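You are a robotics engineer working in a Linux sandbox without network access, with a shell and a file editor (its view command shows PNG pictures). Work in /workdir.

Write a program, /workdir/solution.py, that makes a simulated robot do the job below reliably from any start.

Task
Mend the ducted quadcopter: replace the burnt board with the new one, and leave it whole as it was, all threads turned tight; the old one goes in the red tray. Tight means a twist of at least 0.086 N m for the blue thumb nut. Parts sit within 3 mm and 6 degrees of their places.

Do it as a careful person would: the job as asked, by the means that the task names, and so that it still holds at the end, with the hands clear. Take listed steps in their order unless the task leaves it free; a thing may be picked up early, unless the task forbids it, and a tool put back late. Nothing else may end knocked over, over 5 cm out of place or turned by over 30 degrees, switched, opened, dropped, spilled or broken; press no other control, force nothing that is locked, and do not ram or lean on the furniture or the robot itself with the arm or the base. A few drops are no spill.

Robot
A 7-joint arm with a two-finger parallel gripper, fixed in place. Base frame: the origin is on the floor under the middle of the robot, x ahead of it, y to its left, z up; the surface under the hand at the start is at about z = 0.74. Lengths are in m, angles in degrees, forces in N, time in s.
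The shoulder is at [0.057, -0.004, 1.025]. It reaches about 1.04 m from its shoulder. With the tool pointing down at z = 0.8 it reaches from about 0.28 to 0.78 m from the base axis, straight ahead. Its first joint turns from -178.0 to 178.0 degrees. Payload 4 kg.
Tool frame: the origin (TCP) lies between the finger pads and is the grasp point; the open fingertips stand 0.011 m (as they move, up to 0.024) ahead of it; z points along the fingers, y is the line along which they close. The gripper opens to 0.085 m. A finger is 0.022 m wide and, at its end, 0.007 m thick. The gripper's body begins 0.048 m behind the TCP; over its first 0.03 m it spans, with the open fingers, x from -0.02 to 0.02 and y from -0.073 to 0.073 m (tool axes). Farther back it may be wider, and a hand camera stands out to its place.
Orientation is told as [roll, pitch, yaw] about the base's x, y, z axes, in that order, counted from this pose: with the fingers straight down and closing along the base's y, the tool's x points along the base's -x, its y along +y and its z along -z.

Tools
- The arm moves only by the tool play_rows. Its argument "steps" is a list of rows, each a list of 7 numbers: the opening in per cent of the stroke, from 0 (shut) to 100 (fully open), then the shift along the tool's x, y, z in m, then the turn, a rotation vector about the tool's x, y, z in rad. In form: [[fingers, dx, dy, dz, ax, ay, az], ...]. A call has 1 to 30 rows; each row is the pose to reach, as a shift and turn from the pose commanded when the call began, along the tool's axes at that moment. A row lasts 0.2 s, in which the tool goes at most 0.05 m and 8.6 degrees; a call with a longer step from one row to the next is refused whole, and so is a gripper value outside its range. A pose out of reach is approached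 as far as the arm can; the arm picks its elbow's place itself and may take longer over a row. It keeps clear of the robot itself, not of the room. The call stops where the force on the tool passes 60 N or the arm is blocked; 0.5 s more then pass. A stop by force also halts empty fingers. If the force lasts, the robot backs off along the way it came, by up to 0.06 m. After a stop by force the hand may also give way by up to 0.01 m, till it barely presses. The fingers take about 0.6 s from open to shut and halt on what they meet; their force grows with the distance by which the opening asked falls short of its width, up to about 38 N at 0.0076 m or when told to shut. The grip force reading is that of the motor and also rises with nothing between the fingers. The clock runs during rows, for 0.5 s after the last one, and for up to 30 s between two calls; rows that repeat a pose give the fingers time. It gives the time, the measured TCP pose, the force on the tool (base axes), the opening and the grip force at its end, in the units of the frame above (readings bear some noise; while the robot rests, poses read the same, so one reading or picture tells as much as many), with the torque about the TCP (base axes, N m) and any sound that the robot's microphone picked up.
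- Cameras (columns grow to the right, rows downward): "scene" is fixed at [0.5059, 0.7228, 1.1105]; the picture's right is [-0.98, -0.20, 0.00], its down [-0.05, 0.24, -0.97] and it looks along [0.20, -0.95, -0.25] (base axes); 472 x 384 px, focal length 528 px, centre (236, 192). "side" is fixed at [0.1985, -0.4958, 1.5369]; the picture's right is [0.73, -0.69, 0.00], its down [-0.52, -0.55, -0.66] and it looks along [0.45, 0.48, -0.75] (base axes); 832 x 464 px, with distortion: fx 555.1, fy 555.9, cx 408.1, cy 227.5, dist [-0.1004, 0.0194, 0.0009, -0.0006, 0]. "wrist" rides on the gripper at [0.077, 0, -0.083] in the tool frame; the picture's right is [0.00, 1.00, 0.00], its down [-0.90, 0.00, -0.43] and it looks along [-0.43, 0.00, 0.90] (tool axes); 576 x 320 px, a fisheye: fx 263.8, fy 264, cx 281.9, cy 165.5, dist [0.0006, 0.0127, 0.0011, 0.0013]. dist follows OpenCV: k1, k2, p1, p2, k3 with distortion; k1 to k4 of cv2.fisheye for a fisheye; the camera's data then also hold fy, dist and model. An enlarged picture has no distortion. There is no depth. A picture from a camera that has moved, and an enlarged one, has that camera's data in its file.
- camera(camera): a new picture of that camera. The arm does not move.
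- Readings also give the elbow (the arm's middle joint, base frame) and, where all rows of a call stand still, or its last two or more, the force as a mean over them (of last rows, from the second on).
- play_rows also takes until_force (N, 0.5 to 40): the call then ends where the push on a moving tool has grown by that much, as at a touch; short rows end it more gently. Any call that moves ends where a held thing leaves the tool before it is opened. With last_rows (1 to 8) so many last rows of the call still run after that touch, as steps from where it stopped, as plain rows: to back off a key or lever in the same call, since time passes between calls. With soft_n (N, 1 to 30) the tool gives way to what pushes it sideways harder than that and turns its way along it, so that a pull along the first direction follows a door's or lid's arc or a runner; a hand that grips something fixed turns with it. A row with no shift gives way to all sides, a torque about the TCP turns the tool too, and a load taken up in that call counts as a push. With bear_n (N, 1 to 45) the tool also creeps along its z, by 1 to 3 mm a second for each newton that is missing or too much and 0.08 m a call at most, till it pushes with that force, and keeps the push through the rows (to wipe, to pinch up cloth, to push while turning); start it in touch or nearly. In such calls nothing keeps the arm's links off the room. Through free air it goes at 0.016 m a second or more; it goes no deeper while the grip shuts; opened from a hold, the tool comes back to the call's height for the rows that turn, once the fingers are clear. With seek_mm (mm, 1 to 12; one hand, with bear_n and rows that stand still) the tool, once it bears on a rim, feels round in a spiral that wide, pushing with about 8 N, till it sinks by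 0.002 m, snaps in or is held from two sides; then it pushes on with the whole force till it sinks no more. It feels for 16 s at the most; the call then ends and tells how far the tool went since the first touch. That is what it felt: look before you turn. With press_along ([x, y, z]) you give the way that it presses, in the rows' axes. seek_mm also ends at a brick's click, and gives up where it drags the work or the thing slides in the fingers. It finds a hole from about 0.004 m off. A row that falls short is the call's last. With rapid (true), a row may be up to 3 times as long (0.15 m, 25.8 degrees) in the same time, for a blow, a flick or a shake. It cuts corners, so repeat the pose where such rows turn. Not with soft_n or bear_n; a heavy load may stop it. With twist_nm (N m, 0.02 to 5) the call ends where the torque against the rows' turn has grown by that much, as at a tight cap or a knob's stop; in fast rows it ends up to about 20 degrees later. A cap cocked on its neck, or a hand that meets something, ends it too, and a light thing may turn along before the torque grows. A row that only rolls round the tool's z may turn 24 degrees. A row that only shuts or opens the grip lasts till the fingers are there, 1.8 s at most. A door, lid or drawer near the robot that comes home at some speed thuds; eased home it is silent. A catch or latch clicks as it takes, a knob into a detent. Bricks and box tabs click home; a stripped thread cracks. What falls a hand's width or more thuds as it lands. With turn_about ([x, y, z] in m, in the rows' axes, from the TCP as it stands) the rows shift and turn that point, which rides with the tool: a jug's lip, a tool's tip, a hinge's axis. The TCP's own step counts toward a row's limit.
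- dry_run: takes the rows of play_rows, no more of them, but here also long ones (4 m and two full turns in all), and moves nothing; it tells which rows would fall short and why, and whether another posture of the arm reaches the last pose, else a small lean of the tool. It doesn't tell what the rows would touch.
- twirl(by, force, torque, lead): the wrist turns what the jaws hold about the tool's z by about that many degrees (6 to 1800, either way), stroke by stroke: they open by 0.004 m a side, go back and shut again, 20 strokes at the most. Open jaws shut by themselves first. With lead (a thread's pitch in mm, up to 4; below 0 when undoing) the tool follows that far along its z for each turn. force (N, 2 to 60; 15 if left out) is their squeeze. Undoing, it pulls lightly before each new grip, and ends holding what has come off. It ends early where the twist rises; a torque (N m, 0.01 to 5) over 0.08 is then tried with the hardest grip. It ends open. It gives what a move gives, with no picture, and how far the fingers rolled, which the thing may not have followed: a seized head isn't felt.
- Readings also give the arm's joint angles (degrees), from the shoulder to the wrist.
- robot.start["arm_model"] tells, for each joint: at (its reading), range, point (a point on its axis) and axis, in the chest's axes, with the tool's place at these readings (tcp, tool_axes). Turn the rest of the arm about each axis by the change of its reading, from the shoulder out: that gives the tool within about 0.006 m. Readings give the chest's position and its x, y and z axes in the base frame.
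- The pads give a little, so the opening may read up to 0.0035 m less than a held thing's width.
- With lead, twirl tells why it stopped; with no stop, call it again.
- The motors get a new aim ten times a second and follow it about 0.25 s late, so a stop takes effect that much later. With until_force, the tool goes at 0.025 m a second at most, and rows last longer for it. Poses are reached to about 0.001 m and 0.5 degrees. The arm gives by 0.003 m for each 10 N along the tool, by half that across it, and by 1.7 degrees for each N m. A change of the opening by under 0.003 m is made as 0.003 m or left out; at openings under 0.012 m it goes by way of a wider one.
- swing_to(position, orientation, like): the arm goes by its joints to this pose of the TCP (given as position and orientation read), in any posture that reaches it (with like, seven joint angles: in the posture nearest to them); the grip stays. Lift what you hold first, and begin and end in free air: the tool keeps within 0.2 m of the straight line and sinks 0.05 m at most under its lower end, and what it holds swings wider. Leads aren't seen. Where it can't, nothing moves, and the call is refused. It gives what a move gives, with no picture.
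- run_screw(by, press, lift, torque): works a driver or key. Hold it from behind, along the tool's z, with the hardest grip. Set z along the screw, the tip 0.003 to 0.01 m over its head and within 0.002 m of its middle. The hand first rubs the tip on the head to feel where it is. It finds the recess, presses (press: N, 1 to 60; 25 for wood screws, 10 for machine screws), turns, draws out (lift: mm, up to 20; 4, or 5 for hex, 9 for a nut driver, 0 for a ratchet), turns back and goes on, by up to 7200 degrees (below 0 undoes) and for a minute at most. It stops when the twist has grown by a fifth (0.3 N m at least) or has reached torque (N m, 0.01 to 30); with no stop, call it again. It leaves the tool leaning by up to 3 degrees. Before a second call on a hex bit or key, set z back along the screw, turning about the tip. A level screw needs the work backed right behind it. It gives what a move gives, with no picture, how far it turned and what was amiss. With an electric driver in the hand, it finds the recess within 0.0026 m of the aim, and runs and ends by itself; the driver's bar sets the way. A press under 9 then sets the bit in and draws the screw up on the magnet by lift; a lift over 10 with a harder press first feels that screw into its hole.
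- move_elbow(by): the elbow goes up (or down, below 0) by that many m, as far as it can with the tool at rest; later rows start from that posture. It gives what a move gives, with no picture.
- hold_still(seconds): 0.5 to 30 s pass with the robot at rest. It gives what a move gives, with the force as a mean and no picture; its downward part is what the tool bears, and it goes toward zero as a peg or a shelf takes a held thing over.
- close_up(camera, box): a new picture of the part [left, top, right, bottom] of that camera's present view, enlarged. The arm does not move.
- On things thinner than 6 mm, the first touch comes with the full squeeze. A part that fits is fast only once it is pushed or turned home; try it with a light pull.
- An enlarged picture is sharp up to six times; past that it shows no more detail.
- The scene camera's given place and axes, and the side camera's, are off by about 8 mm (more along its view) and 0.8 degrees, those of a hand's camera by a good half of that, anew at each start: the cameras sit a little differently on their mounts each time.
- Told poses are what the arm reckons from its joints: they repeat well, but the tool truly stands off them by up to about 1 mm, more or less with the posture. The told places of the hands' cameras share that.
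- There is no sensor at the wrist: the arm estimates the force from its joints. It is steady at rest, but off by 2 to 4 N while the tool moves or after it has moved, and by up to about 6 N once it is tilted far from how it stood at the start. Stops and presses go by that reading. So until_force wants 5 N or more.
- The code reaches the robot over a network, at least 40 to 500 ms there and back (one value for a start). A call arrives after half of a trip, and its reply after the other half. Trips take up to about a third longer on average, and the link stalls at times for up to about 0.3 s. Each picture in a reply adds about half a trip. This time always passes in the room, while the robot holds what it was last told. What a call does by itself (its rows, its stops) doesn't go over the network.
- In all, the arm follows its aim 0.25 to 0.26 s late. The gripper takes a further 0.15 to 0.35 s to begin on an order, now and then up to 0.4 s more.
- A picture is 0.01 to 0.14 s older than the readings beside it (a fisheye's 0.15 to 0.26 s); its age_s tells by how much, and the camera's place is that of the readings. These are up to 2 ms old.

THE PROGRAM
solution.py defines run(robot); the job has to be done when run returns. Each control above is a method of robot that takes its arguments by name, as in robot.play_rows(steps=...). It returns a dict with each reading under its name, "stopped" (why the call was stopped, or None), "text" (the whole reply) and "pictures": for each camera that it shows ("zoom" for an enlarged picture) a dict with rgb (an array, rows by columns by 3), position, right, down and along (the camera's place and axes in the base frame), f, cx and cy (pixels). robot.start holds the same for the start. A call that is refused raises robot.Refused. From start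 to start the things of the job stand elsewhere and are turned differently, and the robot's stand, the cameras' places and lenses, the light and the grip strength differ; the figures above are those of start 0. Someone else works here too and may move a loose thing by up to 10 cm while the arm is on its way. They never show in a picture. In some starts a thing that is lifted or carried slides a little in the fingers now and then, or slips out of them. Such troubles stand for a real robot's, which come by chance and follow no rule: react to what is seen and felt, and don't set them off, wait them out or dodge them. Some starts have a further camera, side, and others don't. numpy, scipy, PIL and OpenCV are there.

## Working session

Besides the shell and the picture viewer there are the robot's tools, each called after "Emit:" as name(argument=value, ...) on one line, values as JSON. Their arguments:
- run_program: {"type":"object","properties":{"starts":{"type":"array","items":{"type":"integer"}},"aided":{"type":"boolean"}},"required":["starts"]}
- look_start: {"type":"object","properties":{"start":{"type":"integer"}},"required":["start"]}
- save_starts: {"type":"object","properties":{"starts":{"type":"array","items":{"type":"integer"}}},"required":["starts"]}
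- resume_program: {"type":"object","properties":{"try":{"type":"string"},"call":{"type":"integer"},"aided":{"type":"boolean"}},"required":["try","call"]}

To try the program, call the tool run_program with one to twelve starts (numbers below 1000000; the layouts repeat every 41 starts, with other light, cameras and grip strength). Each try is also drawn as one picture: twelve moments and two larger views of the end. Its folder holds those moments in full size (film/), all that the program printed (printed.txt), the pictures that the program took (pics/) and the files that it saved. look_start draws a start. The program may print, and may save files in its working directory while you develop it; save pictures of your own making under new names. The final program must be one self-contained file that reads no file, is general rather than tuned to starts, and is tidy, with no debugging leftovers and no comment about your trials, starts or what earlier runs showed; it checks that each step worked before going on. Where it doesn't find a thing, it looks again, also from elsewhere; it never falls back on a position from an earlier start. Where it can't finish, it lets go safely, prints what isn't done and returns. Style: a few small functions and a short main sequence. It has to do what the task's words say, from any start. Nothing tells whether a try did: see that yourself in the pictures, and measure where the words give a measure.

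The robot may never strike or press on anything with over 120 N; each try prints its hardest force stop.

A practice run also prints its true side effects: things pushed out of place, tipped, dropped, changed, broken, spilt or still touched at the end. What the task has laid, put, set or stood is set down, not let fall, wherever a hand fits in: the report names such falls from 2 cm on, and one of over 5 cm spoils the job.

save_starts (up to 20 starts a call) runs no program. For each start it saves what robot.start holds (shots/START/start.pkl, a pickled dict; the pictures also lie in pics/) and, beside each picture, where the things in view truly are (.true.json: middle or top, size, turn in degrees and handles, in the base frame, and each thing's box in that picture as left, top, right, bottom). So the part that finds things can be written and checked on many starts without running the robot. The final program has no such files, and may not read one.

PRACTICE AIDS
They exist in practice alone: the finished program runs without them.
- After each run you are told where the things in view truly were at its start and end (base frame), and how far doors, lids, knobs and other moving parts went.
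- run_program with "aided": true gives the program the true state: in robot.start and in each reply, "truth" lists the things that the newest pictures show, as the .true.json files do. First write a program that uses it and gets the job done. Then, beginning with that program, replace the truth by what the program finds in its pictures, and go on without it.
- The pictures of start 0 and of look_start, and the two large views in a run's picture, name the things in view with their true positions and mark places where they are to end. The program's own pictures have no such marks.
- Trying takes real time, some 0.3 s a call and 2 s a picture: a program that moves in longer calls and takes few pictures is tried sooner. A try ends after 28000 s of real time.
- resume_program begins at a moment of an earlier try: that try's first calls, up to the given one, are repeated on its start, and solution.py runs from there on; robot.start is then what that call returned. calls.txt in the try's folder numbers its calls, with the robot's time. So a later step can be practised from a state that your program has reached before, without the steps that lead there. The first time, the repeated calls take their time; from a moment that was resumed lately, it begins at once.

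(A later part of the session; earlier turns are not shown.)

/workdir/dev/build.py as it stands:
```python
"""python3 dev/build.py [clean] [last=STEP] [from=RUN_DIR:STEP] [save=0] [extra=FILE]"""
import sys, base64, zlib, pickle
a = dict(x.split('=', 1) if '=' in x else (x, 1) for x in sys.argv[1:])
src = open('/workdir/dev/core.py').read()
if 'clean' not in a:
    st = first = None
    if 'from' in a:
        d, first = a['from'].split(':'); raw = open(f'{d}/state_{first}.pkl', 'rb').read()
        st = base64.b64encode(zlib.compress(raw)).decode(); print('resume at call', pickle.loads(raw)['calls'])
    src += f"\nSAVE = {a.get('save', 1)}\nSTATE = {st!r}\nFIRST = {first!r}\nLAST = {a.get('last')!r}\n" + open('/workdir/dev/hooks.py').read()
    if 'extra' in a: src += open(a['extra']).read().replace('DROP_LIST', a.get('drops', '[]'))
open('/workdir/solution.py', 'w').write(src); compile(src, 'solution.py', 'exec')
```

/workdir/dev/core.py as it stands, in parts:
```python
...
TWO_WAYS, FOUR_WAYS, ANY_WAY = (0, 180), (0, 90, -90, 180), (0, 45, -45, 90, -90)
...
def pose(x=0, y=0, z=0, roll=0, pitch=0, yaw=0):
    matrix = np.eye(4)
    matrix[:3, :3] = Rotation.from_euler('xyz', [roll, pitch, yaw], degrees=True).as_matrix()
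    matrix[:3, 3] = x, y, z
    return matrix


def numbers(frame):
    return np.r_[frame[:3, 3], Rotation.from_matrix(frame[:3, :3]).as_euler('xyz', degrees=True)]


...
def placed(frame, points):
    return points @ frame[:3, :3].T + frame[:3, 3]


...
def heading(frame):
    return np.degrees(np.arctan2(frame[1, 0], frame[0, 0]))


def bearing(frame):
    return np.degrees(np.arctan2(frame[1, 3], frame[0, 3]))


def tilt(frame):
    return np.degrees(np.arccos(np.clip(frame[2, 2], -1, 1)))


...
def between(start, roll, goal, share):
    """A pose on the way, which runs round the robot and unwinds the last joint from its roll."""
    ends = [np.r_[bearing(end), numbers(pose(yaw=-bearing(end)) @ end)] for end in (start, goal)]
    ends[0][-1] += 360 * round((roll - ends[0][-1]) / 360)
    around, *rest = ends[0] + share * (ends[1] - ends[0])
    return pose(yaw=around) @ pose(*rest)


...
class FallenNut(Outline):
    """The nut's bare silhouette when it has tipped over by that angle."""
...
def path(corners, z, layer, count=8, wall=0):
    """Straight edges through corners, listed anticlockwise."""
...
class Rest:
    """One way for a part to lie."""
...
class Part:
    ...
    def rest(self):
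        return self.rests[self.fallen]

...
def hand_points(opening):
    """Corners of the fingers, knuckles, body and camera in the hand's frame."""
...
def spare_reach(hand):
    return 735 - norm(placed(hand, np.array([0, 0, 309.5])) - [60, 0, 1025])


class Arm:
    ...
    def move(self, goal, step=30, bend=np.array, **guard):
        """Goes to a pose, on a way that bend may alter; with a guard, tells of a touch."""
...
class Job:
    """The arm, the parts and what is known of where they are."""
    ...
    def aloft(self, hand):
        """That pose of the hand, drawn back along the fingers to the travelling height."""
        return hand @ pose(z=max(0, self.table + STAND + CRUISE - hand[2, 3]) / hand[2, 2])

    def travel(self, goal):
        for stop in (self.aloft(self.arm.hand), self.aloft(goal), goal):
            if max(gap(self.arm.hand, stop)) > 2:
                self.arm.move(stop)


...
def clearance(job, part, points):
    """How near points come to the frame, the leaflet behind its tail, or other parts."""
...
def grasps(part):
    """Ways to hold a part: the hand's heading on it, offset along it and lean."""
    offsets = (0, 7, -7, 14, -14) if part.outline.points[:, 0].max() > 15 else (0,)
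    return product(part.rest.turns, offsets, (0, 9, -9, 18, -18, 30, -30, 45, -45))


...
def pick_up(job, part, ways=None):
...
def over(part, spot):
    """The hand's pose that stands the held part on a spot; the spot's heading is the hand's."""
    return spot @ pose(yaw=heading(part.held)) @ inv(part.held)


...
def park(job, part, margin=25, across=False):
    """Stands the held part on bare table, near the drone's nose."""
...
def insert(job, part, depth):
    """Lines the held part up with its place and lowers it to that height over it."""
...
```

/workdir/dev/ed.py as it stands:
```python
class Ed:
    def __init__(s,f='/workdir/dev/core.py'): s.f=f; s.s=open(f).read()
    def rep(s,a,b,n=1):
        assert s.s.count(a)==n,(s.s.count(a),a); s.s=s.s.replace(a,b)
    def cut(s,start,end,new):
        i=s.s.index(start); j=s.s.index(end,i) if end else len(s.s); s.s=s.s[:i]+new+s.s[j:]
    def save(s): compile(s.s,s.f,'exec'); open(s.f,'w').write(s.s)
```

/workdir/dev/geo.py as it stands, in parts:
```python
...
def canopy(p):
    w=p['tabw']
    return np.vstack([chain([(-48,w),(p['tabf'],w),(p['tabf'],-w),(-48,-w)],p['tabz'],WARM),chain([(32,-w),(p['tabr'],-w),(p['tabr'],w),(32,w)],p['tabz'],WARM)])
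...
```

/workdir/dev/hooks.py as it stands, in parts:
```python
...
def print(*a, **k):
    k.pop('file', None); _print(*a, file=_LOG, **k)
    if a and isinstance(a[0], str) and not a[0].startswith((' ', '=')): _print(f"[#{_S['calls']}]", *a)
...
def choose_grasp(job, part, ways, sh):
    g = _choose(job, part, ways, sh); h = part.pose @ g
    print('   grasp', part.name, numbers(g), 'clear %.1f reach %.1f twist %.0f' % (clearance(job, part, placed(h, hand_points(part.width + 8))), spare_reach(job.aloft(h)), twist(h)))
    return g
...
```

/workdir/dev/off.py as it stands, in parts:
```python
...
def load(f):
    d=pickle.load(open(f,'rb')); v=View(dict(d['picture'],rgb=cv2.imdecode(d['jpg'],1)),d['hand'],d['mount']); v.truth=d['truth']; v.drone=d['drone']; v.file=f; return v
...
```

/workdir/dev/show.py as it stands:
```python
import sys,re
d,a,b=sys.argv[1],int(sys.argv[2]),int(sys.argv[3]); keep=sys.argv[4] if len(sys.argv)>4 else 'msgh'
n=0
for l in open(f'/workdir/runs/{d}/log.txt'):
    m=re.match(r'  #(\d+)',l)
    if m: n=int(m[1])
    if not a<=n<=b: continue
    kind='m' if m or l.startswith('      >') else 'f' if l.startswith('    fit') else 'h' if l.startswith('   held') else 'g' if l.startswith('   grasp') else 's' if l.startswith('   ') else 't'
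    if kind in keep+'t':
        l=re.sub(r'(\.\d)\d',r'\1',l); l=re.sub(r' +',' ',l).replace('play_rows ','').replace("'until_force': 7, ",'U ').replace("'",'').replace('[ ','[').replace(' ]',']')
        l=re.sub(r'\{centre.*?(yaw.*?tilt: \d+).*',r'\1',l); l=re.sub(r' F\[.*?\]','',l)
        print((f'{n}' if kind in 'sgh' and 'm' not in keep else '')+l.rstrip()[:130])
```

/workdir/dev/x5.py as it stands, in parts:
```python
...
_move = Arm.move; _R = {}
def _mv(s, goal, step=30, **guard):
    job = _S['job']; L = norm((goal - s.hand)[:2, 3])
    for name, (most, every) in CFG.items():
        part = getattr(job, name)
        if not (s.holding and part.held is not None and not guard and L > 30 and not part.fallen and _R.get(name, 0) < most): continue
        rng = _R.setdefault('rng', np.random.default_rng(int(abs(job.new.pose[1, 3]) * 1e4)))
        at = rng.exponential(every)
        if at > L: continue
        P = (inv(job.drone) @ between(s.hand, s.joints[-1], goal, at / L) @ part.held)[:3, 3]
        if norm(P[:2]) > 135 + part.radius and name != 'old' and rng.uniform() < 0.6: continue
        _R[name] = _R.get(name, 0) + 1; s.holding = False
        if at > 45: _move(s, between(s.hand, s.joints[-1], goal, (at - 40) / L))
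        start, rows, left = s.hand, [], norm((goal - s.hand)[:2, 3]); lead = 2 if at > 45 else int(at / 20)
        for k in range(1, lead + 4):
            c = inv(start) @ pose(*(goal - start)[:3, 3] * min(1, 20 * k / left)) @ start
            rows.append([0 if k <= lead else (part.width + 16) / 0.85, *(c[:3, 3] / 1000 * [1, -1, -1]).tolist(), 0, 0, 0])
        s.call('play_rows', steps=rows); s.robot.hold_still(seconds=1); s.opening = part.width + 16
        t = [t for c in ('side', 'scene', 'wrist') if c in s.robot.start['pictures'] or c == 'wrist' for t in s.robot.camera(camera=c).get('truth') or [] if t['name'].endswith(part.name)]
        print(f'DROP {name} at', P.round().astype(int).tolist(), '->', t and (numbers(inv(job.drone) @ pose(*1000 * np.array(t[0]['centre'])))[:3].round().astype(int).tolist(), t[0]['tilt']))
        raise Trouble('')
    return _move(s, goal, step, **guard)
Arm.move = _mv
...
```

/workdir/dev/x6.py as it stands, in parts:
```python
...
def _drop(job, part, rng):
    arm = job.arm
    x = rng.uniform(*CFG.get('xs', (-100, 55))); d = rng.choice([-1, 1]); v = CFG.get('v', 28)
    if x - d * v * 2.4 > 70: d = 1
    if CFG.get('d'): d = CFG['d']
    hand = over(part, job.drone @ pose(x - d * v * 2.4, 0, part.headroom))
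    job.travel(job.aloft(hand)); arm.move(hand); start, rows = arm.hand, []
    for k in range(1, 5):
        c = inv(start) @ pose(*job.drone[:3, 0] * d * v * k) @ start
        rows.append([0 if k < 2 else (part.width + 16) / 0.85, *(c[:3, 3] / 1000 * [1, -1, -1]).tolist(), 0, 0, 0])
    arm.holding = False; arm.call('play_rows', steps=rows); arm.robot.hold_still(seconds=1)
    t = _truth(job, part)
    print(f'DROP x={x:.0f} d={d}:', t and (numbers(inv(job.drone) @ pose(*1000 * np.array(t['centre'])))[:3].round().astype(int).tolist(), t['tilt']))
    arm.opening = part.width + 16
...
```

```bash
cd /workdir; cat > dev/t_grasp.py <<'EOF'
import json,glob,sys,numpy as np,importlib,time
sys.path.insert(0,'/workdir/dev')
rows={}
for f in glob.glob('/workdir/shots/*/pics/*.true.json')+glob.glob('/workdir/shots/*/*.true.json'):
    s=int(f.split('/')[3]); d=json.load(open(f)); d=d if isinstance(d,list) else d.get('things',d.get('truth'))
    for t in d: rows.setdefault(s,{})[t['name']]=t
def mk(m,r):
    m.Arm.__init__=lambda s,r:None; j=m.Job(None); c=r['orange canopy']
    j.drone=m.pose(*1000*np.array(c['centre'][:2]),786.8,yaw=c['yaw']+90)@m.pose(-3)
    j.tray.pose=j.drone@m.pose(-40,-250,-46.8); j.nut.pose=j.drone@m.pose(-130,0,-46.8); j.canopy.pose=j.drone@m.pose(-200,-110,-46.8)
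    b=r['new board']; j.new.pose=m.pose(*1000*np.array(b['centre'])-[0,0,4],yaw=b['yaw']+90); return j
A,B=importlib.import_module('core_v3'),importlib.import_module('core')
for s in sorted(rows):
    out=[]
    for m in (A,B):
        j=mk(m,rows[s]); t0=time.time(); g=m.choose_grasp(j,j.new,m.grasps(j.new),[]); g=g[1] if isinstance(g,tuple) else g
        h=j.new.pose@g
        out.append((m.numbers(g).round()[[0,1,4,5]].astype(int).tolist(),round(m.clearance(j,j.new,m.placed(h,m.hand_points(48))),1),round(m.spare_reach(j.aloft(h)))))
    if out[0][0]!=out[1][0] or abs(out[0][0][2])>0: print(s,*out,round(time.time()-t0,2))
EOF
python3 dev/t_grasp.py
```

```text
3 ([-11, 0, -9, 0], np.float64(7.4), 89) ([-11, 0, -9, 0], np.float64(7.4), 89) 0.06
6 ([0, 3, -9, 90], np.float64(8.5), 109) ([0, 3, -9, 90], np.float64(8.5), 109) 0.06
14 ([4, 0, -9, 180], np.float64(10.0), 56) ([4, 0, -9, 180], np.float64(10.0), 56) 0.06
22 ([-11, 0, -9, 0], np.float64(4.6), 78) ([-11, 0, -9, 0], np.float64(4.6), 78) 0.06
26 ([-4, 0, -9, 0], np.float64(13.4), 58) ([-4, 0, -9, 0], np.float64(13.4), 58) 0.06
27 ([-4, 0, -9, 0], np.float64(14.0), 47) ([-4, 0, -9, 0], np.float64(14.0), 47) 0.06
28 ([-21, 0, -18, 0], np.float64(3.0), 36) ([-21, 0, -18, 0], np.float64(3.0), 36) 0.06
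```

```bash
cd /workdir; python3 - <<'EOF'
import sys; sys.path.insert(0,'/workdir/dev')
from ed import Ed
e=Ed('/workdir/dev/x5.py')
e.rep("def _mv(s, goal, step=30, **guard):","def _mv(s, goal, step=30, bend=np.array, **guard):")
e.rep("P = (inv(job.drone) @ between(s.hand, s.joints[-1], goal, at / L) @ part.held)","P = (inv(job.drone) @ bend(between(s.hand, s.joints[-1], goal, at / L)) @ part.held)")
e.rep("_move(s, between(s.hand, s.joints[-1], goal, (at - 40) / L))","_move(s, bend(between(s.hand, s.joints[-1], goal, (at - 40) / L)), bend=bend)")
e.rep("c = inv(start) @ pose(*(goal - start)[:3, 3] * min(1, 20 * k / left)) @ start","c = inv(start) @ bend(pose(*(goal - start)[:3, 3] * min(1, 20 * k / left)) @ start)")
e.rep("return _move(s, goal, step, **guard)","return _move(s, goal, step, bend, **guard)")
e.save()
e=Ed('/workdir/dev/x6.py')
e.cut("    hand = over(part","    arm.holding = False","""    def at(x): return over(part, job.drone @ pose(x, 0, np.interp(abs(x), *part.glide)))
    hand = at(x - d * v * 2.4)
    job.travel(job.aloft(hand)); arm.move(hand); start, rows = arm.hand, []
    for k in range(1, 5):
        c = inv(start) @ at(np.clip(x + d * v * (k - 2.4), -135, 62))
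        rows.append([0 if k < 2 else (part.width + 16) / 0.85, *(c[:3, 3] / 1000 * [1, -1, -1]).tolist(), 0, 0, 0])
""")
e.save()
EOF
python3 dev/build.py extra=dev/x6.py "drops=dict(n=4,tries=3,xs=(-120,-35))" && echo built
```

```text
built
```

Emit:
run_program(starts=[42,43,46,49,52,85,88,91], aided=true)

```text
start 42: the program ran to its end; ended at 552 s after 243 calls; force stops 0; side effects: none; picture: runs/031_start42/film.png
truly, at the start (base frame, m): new board middle [0.668, 0.173, 0.744], turned 16.0 degrees; orange canopy middle [0.663, 0.035, 0.802], turned -90.0 degrees; blue thumb nut middle [0.722, 0.035, 0.797], turned -90.0 degrees; red tray top [0.62, -0.215, 0.743], turned -90.0 degrees; red tray middle [0.62, -0.215, 0.752], turned -90.0 degrees
truly, at the end (base frame, m): new board middle [0.668, 0.173, 0.744], turned 16.0 degrees; orange canopy middle [0.663, 0.035, 0.802], turned -90.0 degrees; blue thumb nut middle [0.55, 0.02, 0.748], turned 9.0 degrees; red tray top [0.62, -0.215, 0.743], turned -90.0 degrees; red tray middle [0.62, -0.215, 0.752], turned -90.0 degrees; antistatic pad middle [0.61, 0.255, 0.744], turned -90.0 degrees; leaflet middle [0.923, 0.024, 0.873], turned -97.0 degrees
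[#63] DROP x=-112 d=1: ([-100, 101, -39], 90)
[#137] DROP x=-47 d=1: ([-245, -90, -40], 0)
[#170] DROP x=-115 d=-1: ([-110, -14, -39], 90)
[#196] drop: the nut cannot be gripped
[#218] drop: the nut cannot be gripped
[#240] drop: the nut cannot be gripped
[#243] Not done: trials

start 43: the program ran to its end; ended at 765 s after 504 calls; force stops 0; side effects: none; picture: runs/031_start43/film.png
truly, at the start (base frame, m): new board middle [0.604, 0.169, 0.744], turned 60.0 degrees; orange canopy middle [0.663, 0.035, 0.802], turned -90.0 degrees; blue thumb nut middle [0.722, 0.035, 0.797], turned -90.0 degrees; red tray top [0.62, -0.215, 0.743], turned -90.0 degrees; red tray middle [0.62, -0.215, 0.752], turned -90.0 degrees
truly, at the end (base frame, m): new board middle [0.604, 0.169, 0.744], turned 60.0 degrees; orange canopy middle [0.663, 0.035, 0.802], turned -90.0 degrees; blue thumb nut middle [0.569, 0.029, 0.748], turned 51.0 degrees; red tray top [0.62, -0.215, 0.743], turned -90.0 degrees
[#66] DROP x=-94 d=1: ([-91, -4, -39], 90)
[#266] drop: the nut cannot be gripped
[#381] drop: the nut cannot be gripped
[#497] drop: the nut cannot be gripped
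[#504] Not done: trials

start 46: the program ran to its end; ended at 853 s after 395 calls; force stops 0; side effects: none; picture: runs/031_start46/film.png
truly, at the start (base frame, m): new board middle [0.727, 0.192, 0.744], turned 152.0 degrees; orange canopy middle [0.663, -0.015, 0.802], turned -90.0 degrees; blue thumb nut middle [0.722, -0.015, 0.797], turned -90.0 degrees; red tray top [0.62, -0.265, 0.743], turned -90.0 degrees; red tray middle [0.62, -0.265, 0.752], turned -90.0 degrees
truly, at the end (base frame, m): new board middle [0.727, 0.192, 0.744], turned 152.0 degrees; orange canopy middle [0.663, -0.015, 0.802], turned -90.0 degrees; blue thumb nut middle [0.532, -0.015, 0.747], turned 68.0 degrees; red tray top [0.62, -0.265, 0.743], turned -90.0 degrees; antistatic pad middle [0.61, 0.205, 0.744], turned -90.0 degrees; red tray middle [0.62, -0.265, 0.752], turned -90.0 degrees
[#66] DROP x=-85 d=1: ([-309, 79, -39], 180)
[#166] DROP x=-99 d=-1: ([-132, 6, -38], 90)
[#227] DROP x=-98 d=-1: ([-216, 17, -38], 90)
[#289] DROP x=-109 d=1: ([-81, 115, -39], 180)
[#327] <lambda>: the part slipped out of the fingers
[#395] The quadcopter is mended.

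start 49: the program ran to its end; ended at 637 s after 283 calls; force stops 0; side effects: none; picture: runs/031_start49/film.png
truly, at the start (base frame, m): new board middle [0.675, 0.066, 0.744], turned 148.0 degrees; orange canopy middle [0.713, -0.065, 0.802], turned -90.0 degrees; blue thumb nut middle [0.772, -0.065, 0.797], turned -90.0 degrees; red tray top [0.67, -0.315, 0.743], turned -90.0 degrees; antistatic pad middle [0.66, 0.155, 0.744], turned -90.0 degrees
truly, at the end (base frame, m): new board middle [0.675, 0.066, 0.744], turned 148.0 degrees; orange canopy middle [0.713, -0.065, 0.802], turned -90.0 degrees; blue thumb nut middle [0.623, -0.128, 0.748], turned 53.0 degrees; red tray top [0.67, -0.315, 0.743], turned -90.0 degrees; antistatic pad middle [0.66, 0.155, 0.744], turned -90.0 degrees
[#64] DROP x=-94 d=1: ([-104, -7, -38], 90)
[#152] DROP x=-38 d=1: ([-87, -64, -38], 90)
[#201] drop: the nut cannot be gripped
[#241] drop: the nut cannot be gripped
[#280] drop: the nut cannot be gripped
[#283] Not done: trials

start 52: the program ran to its end; ended at 801 s after 373 calls; force stops 0; side effects: none; picture: runs/031_start52/film.png
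truly, at the start (base frame, m): new board middle [0.771, 0.08, 0.744], turned 130.0 degrees; orange canopy middle [0.663, -0.065, 0.802], turned -90.0 degrees; blue thumb nut middle [0.722, -0.065, 0.797], turned -90.0 degrees; red tray top [0.62, -0.315, 0.743], turned -90.0 degrees; antistatic pad middle [0.61, 0.155, 0.744], turned -90.0 degrees
truly, at the end (base frame, m): new board middle [0.771, 0.08, 0.744], turned 130.0 degrees; orange canopy middle [0.663, -0.065, 0.802], turned -90.0 degrees; blue thumb nut middle [0.555, -0.049, 0.748], turned 169.0 degrees; red tray top [0.62, -0.315, 0.743], turned -90.0 degrees; antistatic pad middle [0.61, 0.155, 0.744], turned -90.0 degrees; red tray middle [0.62, -0.315, 0.752], turned -90.0 degrees; leaflet middle [0.949, -0.042, 0.873], turned -92.0 degrees
[#63] DROP x=-53 d=-1: ([-39, 0, 31], 0)
[#88] DROP x=-113 d=1: ([-210, 94, -38], 90)
[#210] DROP x=-91 d=-1: ([-221, 34, -38], 90)
[#295] DROP x=-102 d=-1: ([-105, 16, -38], 90)
[#321] <lambda>: the nut cannot be gripped
[#348] <lambda>: the nut cannot be gripped
[#370] <lambda>: the nut cannot be gripped
[#373] Not done: trials

start 85: the program ran to its end; ended at 581 s after 335 calls; force stops 0; side effects: none; picture: runs/031_start85/film.png
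truly, at the start (base frame, m): new board middle [0.649, 0.015, 0.744], turned 149.0 degrees; orange canopy middle [0.613, -0.115, 0.802], turned -90.0 degrees; blue thumb nut middle [0.672, -0.115, 0.797], turned -90.0 degrees; red tray top [0.57, -0.365, 0.743], turned -90.0 degrees; red tray middle [0.57, -0.365, 0.752], turned -90.0 degrees
truly, at the end (base frame, m): new board middle [0.649, 0.015, 0.744], turned 149.0 degrees; orange canopy middle [0.613, -0.115, 0.802], turned -90.0 degrees; red tray top [0.57, -0.365, 0.743], turned -90.0 degrees
[#65] DROP x=-61 d=1: ([-65, -72, -39], 90)
[#161] recover: the nut is nowhere to be seen
[#249] recover: the nut is nowhere to be seen
[#332] recover: the nut is nowhere to be seen
[#335] Not done: trials

start 88: the program ran to its end; ended at 808 s after 374 calls; force stops 0; side effects: none; picture: runs/031_start88/film.png
truly, at the start (base frame, m): new board middle [0.728, -0.05, 0.744], turned 176.0 degrees; orange canopy middle [0.613, 0.035, 0.802], turned -90.0 degrees; blue thumb nut middle [0.672, 0.035, 0.797], turned -90.0 degrees; red tray top [0.57, -0.215, 0.743], turned -90.0 degrees; red tray middle [0.57, -0.215, 0.752], turned -90.0 degrees
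truly, at the end (base frame, m): new board middle [0.728, -0.05, 0.744], turned 176.0 degrees; orange canopy middle [0.613, 0.035, 0.802], turned -90.0 degrees; blue thumb nut middle [0.48, 0.037, 0.747], turned -152.0 degrees; red tray top [0.57, -0.215, 0.743], turned -90.0 degrees; antistatic pad middle [0.56, 0.255, 0.744], turned -90.0 degrees; red tray middle [0.57, -0.215, 0.752], turned -90.0 degrees; leaflet middle [0.893, -0.005, 0.873], turned -91.0 degrees
[#66] DROP x=-117 d=1: ([-177, -16, -38], 90)
[#125] DROP x=-55 d=-1: ([-108, 76, -38], 90)
[#211] DROP x=-115 d=-1: ([-148, 25, -39], 180)
[#305] DROP x=-93 d=-1: ([-77, 149, -38], 90)
[#374] The quadcopter is mended.

start 91: the program ran to its end; ended at 734 s after 327 calls; force stops 0; side effects: none; picture: runs/031_start91/film.png
truly, at the start (base frame, m): new board middle [0.572, 0.017, 0.75], turned -155.0 degrees; orange canopy middle [0.663, -0.115, 0.802], turned -90.0 degrees; blue thumb nut middle [0.722, -0.115, 0.797], turned -90.0 degrees; red tray top [0.62, -0.365, 0.743], turned -90.0 degrees; antistatic pad middle [0.599, 0.063, 0.744], turned -104.0 degrees
truly, at the end (base frame, m): new board middle [0.572, 0.017, 0.75], turned -155.0 degrees; orange canopy middle [0.663, -0.115, 0.802], turned -90.0 degrees; blue thumb nut middle [0.532, -0.114, 0.747], turned -169.0 degrees; red tray top [0.62, -0.365, 0.743], turned -90.0 degrees; antistatic pad middle [0.599, 0.063, 0.744], turned -104.0 degrees; red tray middle [0.62, -0.365, 0.752], turned -90.0 degrees
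[#66] DROP x=-84 d=-1: ([-77, -14, 9], 90)
[#128] DROP x=-71 d=-1: ([-171, -385, -38], 90)
[#196] DROP x=-49 d=1: ([-79, 16, 9], 90)
[#256] DROP x=-97 d=1: ([-173, 145, -38], 90)
[#327] The quadcopter is mended.
```

```bash
cd /workdir; python3 dev/show.py 031_start42 172 200 msg | cut -c1-140 | head -48; python3 dev/show.py 031_start52 296 322 g | cut -c1-140 | head
```

```text
 #172 t456 {n: 2, g: 41} -> [-134.9 0.2 67.9 -0. 0.1 -0.1] w41.1 g0 j[7, 34, 4, 98, -3, 48, -1]
 nut NOT seen rest0 yaw: 9.0, tilt: 90
 nut seen rest2 [550.5 17.5 740.1 0. 0. -79.8] yaw: 9.0, tilt: 90
 grasp nut [0. 0. 25.7 0. 0. 0.] clear -5.1 reach 224.7 twist -82
 #176 t460 {n: 11, g: 41} -> [-108.9 -16.6 67.8 0. -0.2 -79.7] w41.1 g0 j[18, 38, 26, 94, -19, 53, -65]
 #177 t462 {n: 4, g: 26} -> [-109.0 -17.2 67.6 -0. -0.1 -79.7] w25.3 g0 j[18, 38, 26, 94, -19, 53, -65]
 nut seen rest2 [550.2 17.5 740.1 0. 0. -81.4] yaw: 9.0, tilt: 90
 #179 t465 {U n: 12, g: 26} -> [-110.9 -16.6 8.0 -0.2 -0.2 -81.2] w24.9 g0 j[17, 43, 24, 97, -23, 45, -64]
 nut seen rest2 [550.0 17.2 740.1 0. 0. -82.2] yaw: 9.0, tilt: 90
 #181 t467 {U n: 4, g: 26} -> [-111.0 -16.1 -0.8 0.1 0. -82.3] w24.9 g0 j[17, 44, 23, 98, -24, 43, -64]
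 > stopped in row 4: the force on the tool changed by as much as was asked; the commanded pose now lies on the rows line, as far a
 #182 t468 {U n: 11, g: 26} -> [-110.9 -16.4 -2.0 0.2 0. -82.2] w24.9 g0 j[16, 44, 23, 98, -24, 43, -64]
 > stopped in row 4: the force on the tool changed by as much as was asked; the commanded pose now lies on the rows line, as far a
 grasp nut [0. 0. 25.7 0. 0. 0.] clear -5.7 reach 225.2 twist -84
 #183 t469 {n: 3, g: 26} -> [-108.8 -16.1 68.7 0.3 0. -82.3] w25.3 g0 j[18, 38, 26, 94, -20, 52, -67]
 #184 t471 {n: 4, g: 26} -> [-109.1 -16.5 68.0 0.2 0. -82.2] w25.3 g0 j[18, 38, 26, 94, -20, 53, -67]
 nut seen rest2 [549.7 17.6 740.1 0. 0. -82.5] yaw: 9.0, tilt: 90
 #186 t474 {U n: 13, g: 26} -> [-111.2 -16.3 7.8 0.1 0. -82.8] w25.3 g0 j[17, 43, 24, 97, -23, 44, -65]
 nut seen rest2 [549.8 17.4 740.1 0. 0. -82.7] yaw: 9.0, tilt: 90
 #188 t476 {U n: 4, g: 26} -> [-110.9 -16.9 -1.0 0. 0.1 -82.8] w24.9 g0 j[16, 44, 23, 98, -24, 43, -64]
 > stopped in row 4: the force on the tool changed by as much as was asked; the commanded pose now lies on the rows line, as far a
 #189 t477 {U n: 11, g: 26} -> [-110.9 -17.2 -4.2 -0.1 0.1 -82.8] w24.9 g0 j[16, 44, 23, 98, -24, 43, -64]
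 > stopped in row 4: the force on the tool changed by as much as was asked; the commanded pose now lies on the rows line, as far a
 grasp nut [0. 0. 25.7 0. 0. 0.] clear -5.5 reach 225.4 twist -85
 #190 t478 {n: 3, g: 26} -> [-109.3 -17.0 69.0 0. 0.1 -82.8] w25.3 g0 j[18, 38, 26, 94, -20, 53, -68]
 #191 t480 {n: 4, g: 26} -> [-109.3 -17.0 68.2 -0.1 0.1 -82.8] w25.3 g0 j[18, 38, 26, 94, -20, 53, -68]
 nut seen rest2 [550.0 17.7 740.1 0. 0. -81.5] yaw: 9.0, tilt: 90
 #193 t483 {U n: 13, g: 26} -> [-110.9 -17.1 7.5 -0.3 0.1 -81.2] w24.9 g0 j[16, 43, 23, 97, -23, 45, -64]
 nut seen rest2 [549.9 17.3 740.1 0. 0. -82.1] yaw: 9.0, tilt: 90
 #195 t485 {U n: 4, g: 26} -> [-111.0 -16.6 -4.6 -0.2 0.1 -82.0] w24.9 g0 j[16, 44, 23, 97, -24, 43, -64]
 > stopped in row 4: the force on the tool changed by as much as was asked; the commanded pose now lies on the rows line, as far a
 #196 t486 {U n: 9, g: 26} -> [-110.9 -16.7 -5.1 -0.1 0.1 -82.1] w24.4 g0 j[16, 44, 23, 98, -24, 43, -64]
 > stopped in row 3: the force on the tool changed by as much as was asked; the commanded pose now lies on the rows line, as far a
drop: the nut cannot be gripped
 #197 t489 {n: 4, g: 32} -> [-114.0 -17.2 -5.6 -0.2 0.1 -82.1] w31.2 g0 j[16, 44, 23, 98, -24, 43, -64]
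 #198 t490 {n: 3, g: 32} -> [-109.0 -16.3 68.8 0.1 0.1 -82.0] w31.9 g0 j[18, 38, 26, 94, -20, 53, -67]
 grasp nut [0. 0. 25.7 0. 0. 0.] clear -5.5 reach 225.3 twist -84
 #199 t492 {n: 4, g: 26} -> [-108.9 -16.4 68.6 0.1 0.1 -82.0] w25.3 g0 j[18, 38, 26, 94, -20, 53, -67]
 nut seen rest2 [549.9 17.6 740.1 0. 0. -82.3] yaw: 9.0, tilt: 90
297 grasp nut [0. 0. 25.7 0. 0. 0.] clear -10.1 reach 217.9 twist 85
306 grasp nut [0. 0. 25.7 0. 0. 0.] clear -9.4 reach 218.4 twist 84
313 grasp nut [-12.1 0. 28.0 0. -30. 0.] clear -9.9 reach 204.5 twist 85
<lambda>: the nut cannot be gripped
```

```bash
cd /workdir; cat > /tmp/e3.py <<'EOF'
import sys; sys.path.insert(0,'/workdir/dev')
from ed import Ed
e=Ed()
e.rep("Rest(FallenNut(90), range(0, 360, 10), TWO_WAYS,","Rest(FallenNut(90), range(0, 360, 10), FOUR_WAYS,")
e.rep("    if abs(arm.width - part.width) < 2.5:\n        arm.holding","    if abs(arm.width - part.width) < (5 if part.fallen else 2.5):\n        arm.holding")
e.rep('''    """Stands the held part on bare table, near the drone's nose."""
''','''    """Stands the held part on bare table near the drone's nose, if need be across the arm."""
    roll = -heading(part.held) % 180 - 90 if across else -heading(part.held) / 2
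''')
e.rep("spot = spot @ pose(yaw=bearing(spot) + (90 if across else -heading(part.held) / 2))","spot = spot @ pose(yaw=bearing(spot) + roll)")
e.cut("    turn = min(part.rest.turns, key","    if tilt(part.held) < 25","""    upside_down = part.rest is part.rests[-1]
    park(job, part, 90, across=True)
    pick_up(job, part, [(0, -4 * upside_down, 30)])
""")
e.save()
EOF
python3 /tmp/e3.py; sed -n '/^def tip_up/,/^def in_tray/p' dev/core.py; python3 -c "
for h in (0,180,-180,90,-90,45,-45): print(h,-h%180-90,(-h%180-90+h))"
```

```text
def tip_up(job, part):
    """Turns a fallen part toward upright: it is picked up with the hand leaning
    one way and let go with the hand leaning the other."""
    arm, tips = job.arm, pose(z=-fingertips(part.width))
    upside_down = part.rest is part.rests[-1]
    park(job, part, 90, across=True)
    pick_up(job, part, [(0, -4 * upside_down, 30)])
    if tilt(part.held) < 25:
        return park(job, part)
    arm.move(arm.hand @ tips @ pose(pitch=-part.tip) @ inv(tips))
    arm.feel(raised(arm.hand, job.table + part.radius + 8 - (arm.hand @ tips)[2, 3]), 5)
    arm.feel(raised(arm.hand, -part.radius - 8), 1)
    part.lost = True
    release(job, part)
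    job.travel(lookout(bearing(part.pose), 460))
    locate(job, part)


def in_tray(job, part):
0 -90 -90
180 -90 90
-180 -90 -270
90 0 90
-90 0 -90
45 45 90
-45 -45 -90
```

```bash
cd /workdir; python3 dev/build.py extra=dev/x5.py "drops=dict(nut=(2,200),canopy=(2,400),old=(1,300),new=(2,300))" && echo built
```

```text
built
```

Emit:
run_program(starts=[44,45,47,53,57,61,68,69,70,92], aided=true)

```text
start 44: the program ran to its end; ended at 1016 s after 339 calls; force stops 0; side effects: none; picture: runs/032_start44/film.png
truly, at the start (base frame, m): new board middle [0.649, 0.015, 0.744], turned 149.0 degrees; orange canopy middle [0.613, -0.115, 0.802], turned -90.0 degrees; blue thumb nut middle [0.672, -0.115, 0.797], turned -90.0 degrees; red tray top [0.57, -0.365, 0.743], turned -90.0 degrees; antistatic pad middle [0.56, 0.105, 0.744], turned -90.0 degrees; leaflet middle [0.826, -0.119, 0.873], turned -87.0 degrees
truly, at the end (base frame, m): orange canopy middle [0.613, -0.116, 0.802], turned -90.0 degrees; blue thumb nut middle [0.672, -0.115, 0.797], turned 121.0 degrees; burnt board middle [0.569, -0.366, 0.748], turned -89.0 degrees; red tray top [0.57, -0.365, 0.743], turned -90.0 degrees; antistatic pad middle [0.56, 0.105, 0.744], turned -90.0 degrees; leaflet middle [0.826, -0.119, 0.873], turned -87.0 degrees; red tray middle [0.57, -0.365, 0.752], turned -90.0 degrees
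[#86] DROP old at [-35, -240, -9] -> ([-40, -251, -38], 0)
[#108] DROP new at [3, 119, 17] -> ([5, 105, -42], 0)
[#130] DROP new at [-135, 78, 17] -> ([-172, 74, -42], 0)
[#196] DROP nut at [-18, -3, 37] -> ([12, 2, 37], 95)
[#259] DROP nut at [-139, -1, 5] -> ([-102, 147, -38], 90)
[#339] The quadcopter is mended.

start 45: the program ran to its end; ended at 898 s after 319 calls; force stops 0; side effects: none; picture: runs/032_start45/film.png
truly, at the start (base frame, m): new board middle [0.402, 0.322, 0.744], turned -142.0 degrees; orange canopy middle [0.613, 0.235, 0.802], turned -90.0 degrees; blue thumb nut middle [0.672, 0.235, 0.797], turned -90.0 degrees; red tray top [0.57, -0.015, 0.743], turned -90.0 degrees; red tray middle [0.57, -0.015, 0.752], turned -90.0 degrees
truly, at the end (base frame, m): new board middle [0.611, 0.235, 0.791], turned -90.0 degrees; orange canopy middle [0.614, 0.235, 0.802], turned -90.0 degrees; blue thumb nut middle [0.672, 0.235, 0.797], turned -61.0 degrees; burnt board middle [0.569, -0.015, 0.748], turned 180.0 degrees; red tray top [0.57, -0.015, 0.743], turned -90.0 degrees; red tray middle [0.57, -0.015, 0.752], turned -90.0 degrees; antistatic pad middle [0.56, 0.455, 0.744], turned -90.0 degrees
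[#72] DROP nut at [1, 5, 37] -> ([-3, 2, 37], 5)
[#105] DROP nut at [-14, 4, 38] -> ([-11, 2, 38], 5)
[#151] DROP canopy at [-182, -13, 17] -> ([-175, -45, -31], 0)
[#190] DROP old at [-2, -147, 17] -> ([-7, -166, -42], 0)
[#253] DROP canopy at [-189, -43, 17] -> ([-181, -15, -23], 7)
[#319] The quadcopter is mended.

start 47: the program ran to its end; ended at 1249 s after 776 calls; force stops 0; side effects: none; picture: runs/032_start47/film.png
truly, at the start (base frame, m): new board middle [0.728, -0.05, 0.744], turned 176.0 degrees; orange canopy middle [0.613, 0.035, 0.802], turned -90.0 degrees; blue thumb nut middle [0.672, 0.035, 0.797], turned -90.0 degrees; red tray top [0.57, -0.215, 0.743], turned -90.0 degrees; red tray middle [0.57, -0.215, 0.752], turned -90.0 degrees
truly, at the end (base frame, m): new board middle [0.609, 0.035, 0.791], turned -90.0 degrees; orange canopy middle [0.42, 0.333, 0.765], turned 40.0 degrees; blue thumb nut middle [0.479, 0.034, 0.748], turned -131.0 degrees; burnt board middle [0.57, -0.215, 0.748], turned 179.0 degrees; red tray top [0.57, -0.215, 0.743], turned -90.0 degrees; red tray middle [0.57, -0.215, 0.752], turned -90.0 degrees
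[#49] DROP nut at [-95, 1, 10] -> ([-116, 43, -38], 90)
[#117] DROP canopy at [-13, 1, 17] -> ([-12, 0, 27], 4)
[#139] DROP canopy at [-89, 1, 21] -> ([-148, 75, -33], 175)
[#214] DROP old at [2, -32, 17] -> ([-1, -43, 4], 5)
[#258] DROP new at [3, -108, 17] -> ([6, -110, -42], 0)
[#280] DROP new at [-55, -24, 17] -> ([-72, -19, 5], 0)
[#338] fit_canopy: the canopy does not go into its place
[#378] fit_canopy: the canopy does not go into its place
[#411] fit_canopy: the arm fell short of its goal
[#413] fit_canopy: the arm fell short of its goal
[#447] fit_canopy: the canopy does not go into its place
[#484] fit_canopy: the arm fell short of its goal
[#486] fit_canopy: the arm fell short of its goal
[#524] fit_canopy: the canopy does not go into its place
[#559] fit_canopy: the canopy does not go into its place
[#572] fit_canopy: the part slipped out of the fingers
[#623] fit_canopy: the canopy is nowhere to be seen
[#672] fit_canopy: the canopy is nowhere to be seen
[#724] fit_canopy: the canopy is nowhere to be seen
[#773] fit_canopy: the canopy is nowhere to be seen
[#776] Not done: fit_canopy, tighten_nut

start 53: the program ran to its end; ended at 1044 s after 409 calls; force stops 0; side effects: none; picture: runs/032_start53/film.png
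truly, at the start (base frame, m): new board middle [0.566, -0.092, 0.744], turned 78.0 degrees; orange canopy middle [0.713, -0.065, 0.802], turned -90.0 degrees; blue thumb nut middle [0.772, -0.065, 0.797], turned -90.0 degrees; red tray top [0.67, -0.315, 0.743], turned -90.0 degrees; red tray middle [0.67, -0.315, 0.752], turned -90.0 degrees
truly, at the end (base frame, m): orange canopy middle [0.713, -0.065, 0.802], turned -90.0 degrees; blue thumb nut middle [0.772, -0.065, 0.797], turned -69.0 degrees; burnt board middle [0.669, -0.315, 0.748], turned -91.0 degrees; red tray top [0.67, -0.315, 0.743], turned -90.0 degrees; antistatic pad middle [0.66, 0.155, 0.744], turned -90.0 degrees; red tray middle [0.67, -0.315, 0.752], turned -90.0 degrees
[#44] DROP nut at [21, -1, 37] -> ([8, -9, 37], 94)
[#139] DROP canopy at [-153, -1, 17] -> ([-150, -12, -25], 11)
[#178] DROP old at [3, -47, 17] -> ([1, -61, 2], 0)
[#322] DROP nut at [-67, -1, 22] -> ([-127, 9, -38], 90)
[#409] The quadcopter is mended.

start 57: the program ran to its end; ended at 819 s after 309 calls; force stops 0; side effects: none; picture: runs/032_start57/film.png
truly, at the start (base frame, m): new board middle [0.685, -0.039, 0.744], turned 85.0 degrees; orange canopy middle [0.713, 0.085, 0.802], turned -90.0 degrees; blue thumb nut middle [0.772, 0.085, 0.797], turned -90.0 degrees; red tray top [0.67, -0.165, 0.743], turned -90.0 degrees
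truly, at the end (base frame, m): new board middle [0.71, 0.085, 0.791], turned -90.0 degrees; orange canopy middle [0.713, 0.085, 0.802], turned -90.0 degrees; blue thumb nut middle [0.772, 0.085, 0.797], turned -18.0 degrees; burnt board middle [0.664, -0.145, 0.748], turned -120.0 degrees; red tray top [0.67, -0.165, 0.743], turned -90.0 degrees; red tray middle [0.67, -0.165, 0.752], turned -90.0 degrees; antistatic pad middle [0.66, 0.305, 0.744], turned -90.0 degrees
[#53] DROP nut at [-66, 2, 23] -> ([-103, 2, -38], 0)
[#91] DROP canopy at [-66, 2, 17] -> ([-140, 0, -5], 23)
[#131] DROP old at [-15, -188, -4] -> ([-45, -229, -37], 0)
[#156] DROP new at [2, -22, 17] -> ([1, 1, 6], 0)
[#202] DROP canopy at [-170, 1, 17] -> ([-153, 2, -32], 0)
[#309] The quadcopter is mended.

start 61: the program ran to its end; ended at 1196 s after 511 calls; force stops 0; side effects: none; picture: runs/032_start61/film.png
truly, at the start (base frame, m): new board middle [0.358, -0.573, 0.744], turned 134.0 degrees; orange canopy middle [0.235, -0.613, 0.802], turned -180.0 degrees; blue thumb nut middle [0.235, -0.672, 0.797], turned -180.0 degrees; red tray top [-0.015, -0.57, 0.743], turned -180.0 degrees; red tray middle [-0.015, -0.57, 0.752], turned -180.0 degrees
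truly, at the end (base frame, m): orange canopy middle [0.235, -0.614, 0.802], turned -180.0 degrees; blue thumb nut middle [0.235, -0.672, 0.797], turned 71.0 degrees; burnt board middle [-0.015, -0.57, 0.748], turned 180.0 degrees; red tray top [-0.015, -0.57, 0.743], turned 180.0 degrees; red tray middle [-0.015, -0.57, 0.752], turned 180.0 degrees; antistatic pad middle [0.455, -0.56, 0.744], turned -180.0 degrees
[#64] DROP canopy at [-192, 16, 17] -> ([-186, 24, -32], 0)
[#124] DROP new at [4, 79, 17] -> ([1, 51, 1], 0)
[#170] DROP canopy at [-128, 5, 17] -> ([-138, -14, -8], 28)
[#287] tighten_nut: the arm fell short of its goal
[#356] DROP nut at [-98, 2, 8] -> ([-116, -106, -39], 90)
[#431] DROP nut at [-83, 4, 15] -> ([-156, -9, -39], 90)
[#511] The quadcopter is mended.

start 68: the program ran to its end; ended at 712 s after 231 calls; force stops 0; side effects: none; picture: runs/032_start68/film.png
truly, at the start (base frame, m): new board middle [0.796, 0.001, 0.744], turned -69.0 degrees; orange canopy middle [0.663, -0.065, 0.802], turned -90.0 degrees; blue thumb nut middle [0.722, -0.065, 0.797], turned -90.0 degrees; red tray top [0.62, -0.315, 0.743], turned -90.0 degrees; antistatic pad middle [0.61, 0.155, 0.744], turned -90.0 degrees
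truly, at the end (base frame, m): orange canopy middle [0.663, -0.065, 0.802], turned -89.0 degrees; blue thumb nut middle [0.722, -0.065, 0.797], turned 105.0 degrees; burnt board middle [0.621, -0.314, 0.748], turned 180.0 degrees; red tray top [0.62, -0.315, 0.743], turned -90.0 degrees; antistatic pad middle [0.61, 0.155, 0.744], turned -90.0 degrees; red tray middle [0.62, -0.315, 0.752], turned -90.0 degrees
[#45] DROP nut at [-73, -1, 20] -> ([-105, -1, -40], 0)
[#102] DROP old at [-2, -148, 17] -> ([-13, -163, -43], 0)
[#188] DROP nut at [-91, -1, 11] -> ([-125, -7, -40], 0)
[#231] The quadcopter is mended.

start 69: the program ran to its end; ended at 1326 s after 713 calls; force stops 0; side effects: none; picture: runs/032_start69/film.png
truly, at the start (base frame, m): new board middle [0.646, 0.094, 0.744], turned 154.0 degrees; orange canopy middle [0.663, -0.015, 0.802], turned -90.0 degrees; blue thumb nut middle [0.722, -0.015, 0.797], turned -90.0 degrees; red tray top [0.62, -0.265, 0.743], turned -90.0 degrees; antistatic pad middle [0.61, 0.205, 0.744], turned -90.0 degrees
truly, at the end (base frame, m): orange canopy middle [0.664, -0.015, 0.802], turned -90.0 degrees; burnt board middle [0.62, -0.265, 0.748], turned -90.0 degrees; red tray top [0.62, -0.265, 0.743], turned -90.0 degrees
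[#81] DROP old at [3, -48, 17] -> ([-1, -65, 1], 0)
[#187] DROP nut at [60, 0, 26] -> ([106, -59, -39], 51)
[#239] tighten_nut: the nut is nowhere to be seen
[#277] tighten_nut: the nut is nowhere to be seen
[#318] tighten_nut: the nut is nowhere to be seen
[#356] tighten_nut: the nut is nowhere to be seen
[#394] tighten_nut: the nut is nowhere to be seen
[#431] tighten_nut: the nut is nowhere to be seen
[#469] tighten_nut: the nut is nowhere to be seen
[#511] tighten_nut: the nut is nowhere to be seen
[#552] tighten_nut: the nut is nowhere to be seen
[#591] tighten_nut: the nut is nowhere to be seen
[#632] tighten_nut: the nut is nowhere to be seen
[#672] tighten_nut: the nut is nowhere to be seen
[#710] tighten_nut: the nut is nowhere to be seen
[#713] Not done: tighten_nut

start 70: the program ran to its end; ended at 1339 s after 768 calls; force stops 0; side effects: none; picture: runs/032_start70/film.png
truly, at the start (base frame, m): new board middle [0.45, -0.005, 0.744], turned -94.0 degrees; orange canopy middle [0.613, -0.015, 0.802], turned -90.0 degrees; blue thumb nut middle [0.672, -0.015, 0.797], turned -90.0 degrees; red tray top [0.57, -0.265, 0.743], turned -90.0 degrees; red tray middle [0.57, -0.265, 0.752], turned -90.0 degrees
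truly, at the end (base frame, m): new board middle [0.45, -0.005, 0.744], turned -94.0 degrees; orange canopy middle [0.613, -0.015, 0.802], turned -90.0 degrees; red tray top [0.57, -0.265, 0.743], turned -90.0 degrees
truly, parts that move: quadcopter nose left motor turns from 0 (shut) to 360 (open) degrees: 0 at the start, 0 to 0 on the way, 0 at the end; quadcopter tail left motor turns from 0 (shut) to 360 (open) degrees: 0 at the start, 0 to 0 on the way, 0 at the end
[#46] DROP nut at [23, -1, 37] -> ([61, -39, -32], 180)
[#151] remove_nut: the nut is nowhere to be seen
[#198] remove_nut: the nut is nowhere to be seen
[#246] remove_nut: the nut is nowhere to be seen
[#294] remove_nut: the nut is nowhere to be seen
[#348] remove_nut: the nut is nowhere to be seen
[#402] remove_nut: the nut is nowhere to be seen
[#455] remove_nut: the nut is nowhere to be seen
[#505] remove_nut: the nut is nowhere to be seen
[#563] remove_nut: the nut is nowhere to be seen
[#612] remove_nut: the nut is nowhere to be seen
[#662] remove_nut: the nut is nowhere to be seen
[#711] remove_nut: the nut is nowhere to be seen
[#765] remove_nut: the nut is nowhere to be seen
[#768] Not done: remove_nut, remove_canopy, remove_old_board, fit_new_board, fit_canopy, tighten_nut

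start 92: the program ran to its end; ended at 763 s after 246 calls; force stops 0; side effects: none; picture: runs/032_start92/film.png
truly, at the start (base frame, m): new board middle [0.576, 0.322, 0.744], turned 8.0 degrees; orange canopy middle [0.713, 0.085, 0.802], turned -90.0 degrees; blue thumb nut middle [0.772, 0.085, 0.797], turned -90.0 degrees; red tray top [0.67, -0.165, 0.743], turned -90.0 degrees; antistatic pad middle [0.66, 0.305, 0.744], turned -90.0 degrees
truly, at the end (base frame, m): new board middle [0.71, 0.085, 0.791], turned -90.0 degrees; orange canopy middle [0.713, 0.085, 0.802], turned -90.0 degrees; blue thumb nut middle [0.772, 0.085, 0.797], turned 114.0 degrees; burnt board middle [0.67, -0.164, 0.748], turned -91.0 degrees; red tray top [0.67, -0.165, 0.743], turned -90.0 degrees; red tray middle [0.67, -0.165, 0.752], turned -90.0 degrees; antistatic pad middle [0.66, 0.305, 0.744], turned -90.0 degrees
[#57] DROP nut at [60, -1, 26] -> ([46, 1, 12], 0)
[#79] DROP nut at [-15, 2, 37] -> ([-39, 2, 32], 0)
[#158] DROP new at [1, 132, 17] -> ([-1, 125, -41], 0)
[#246] The quadcopter is mended.
```

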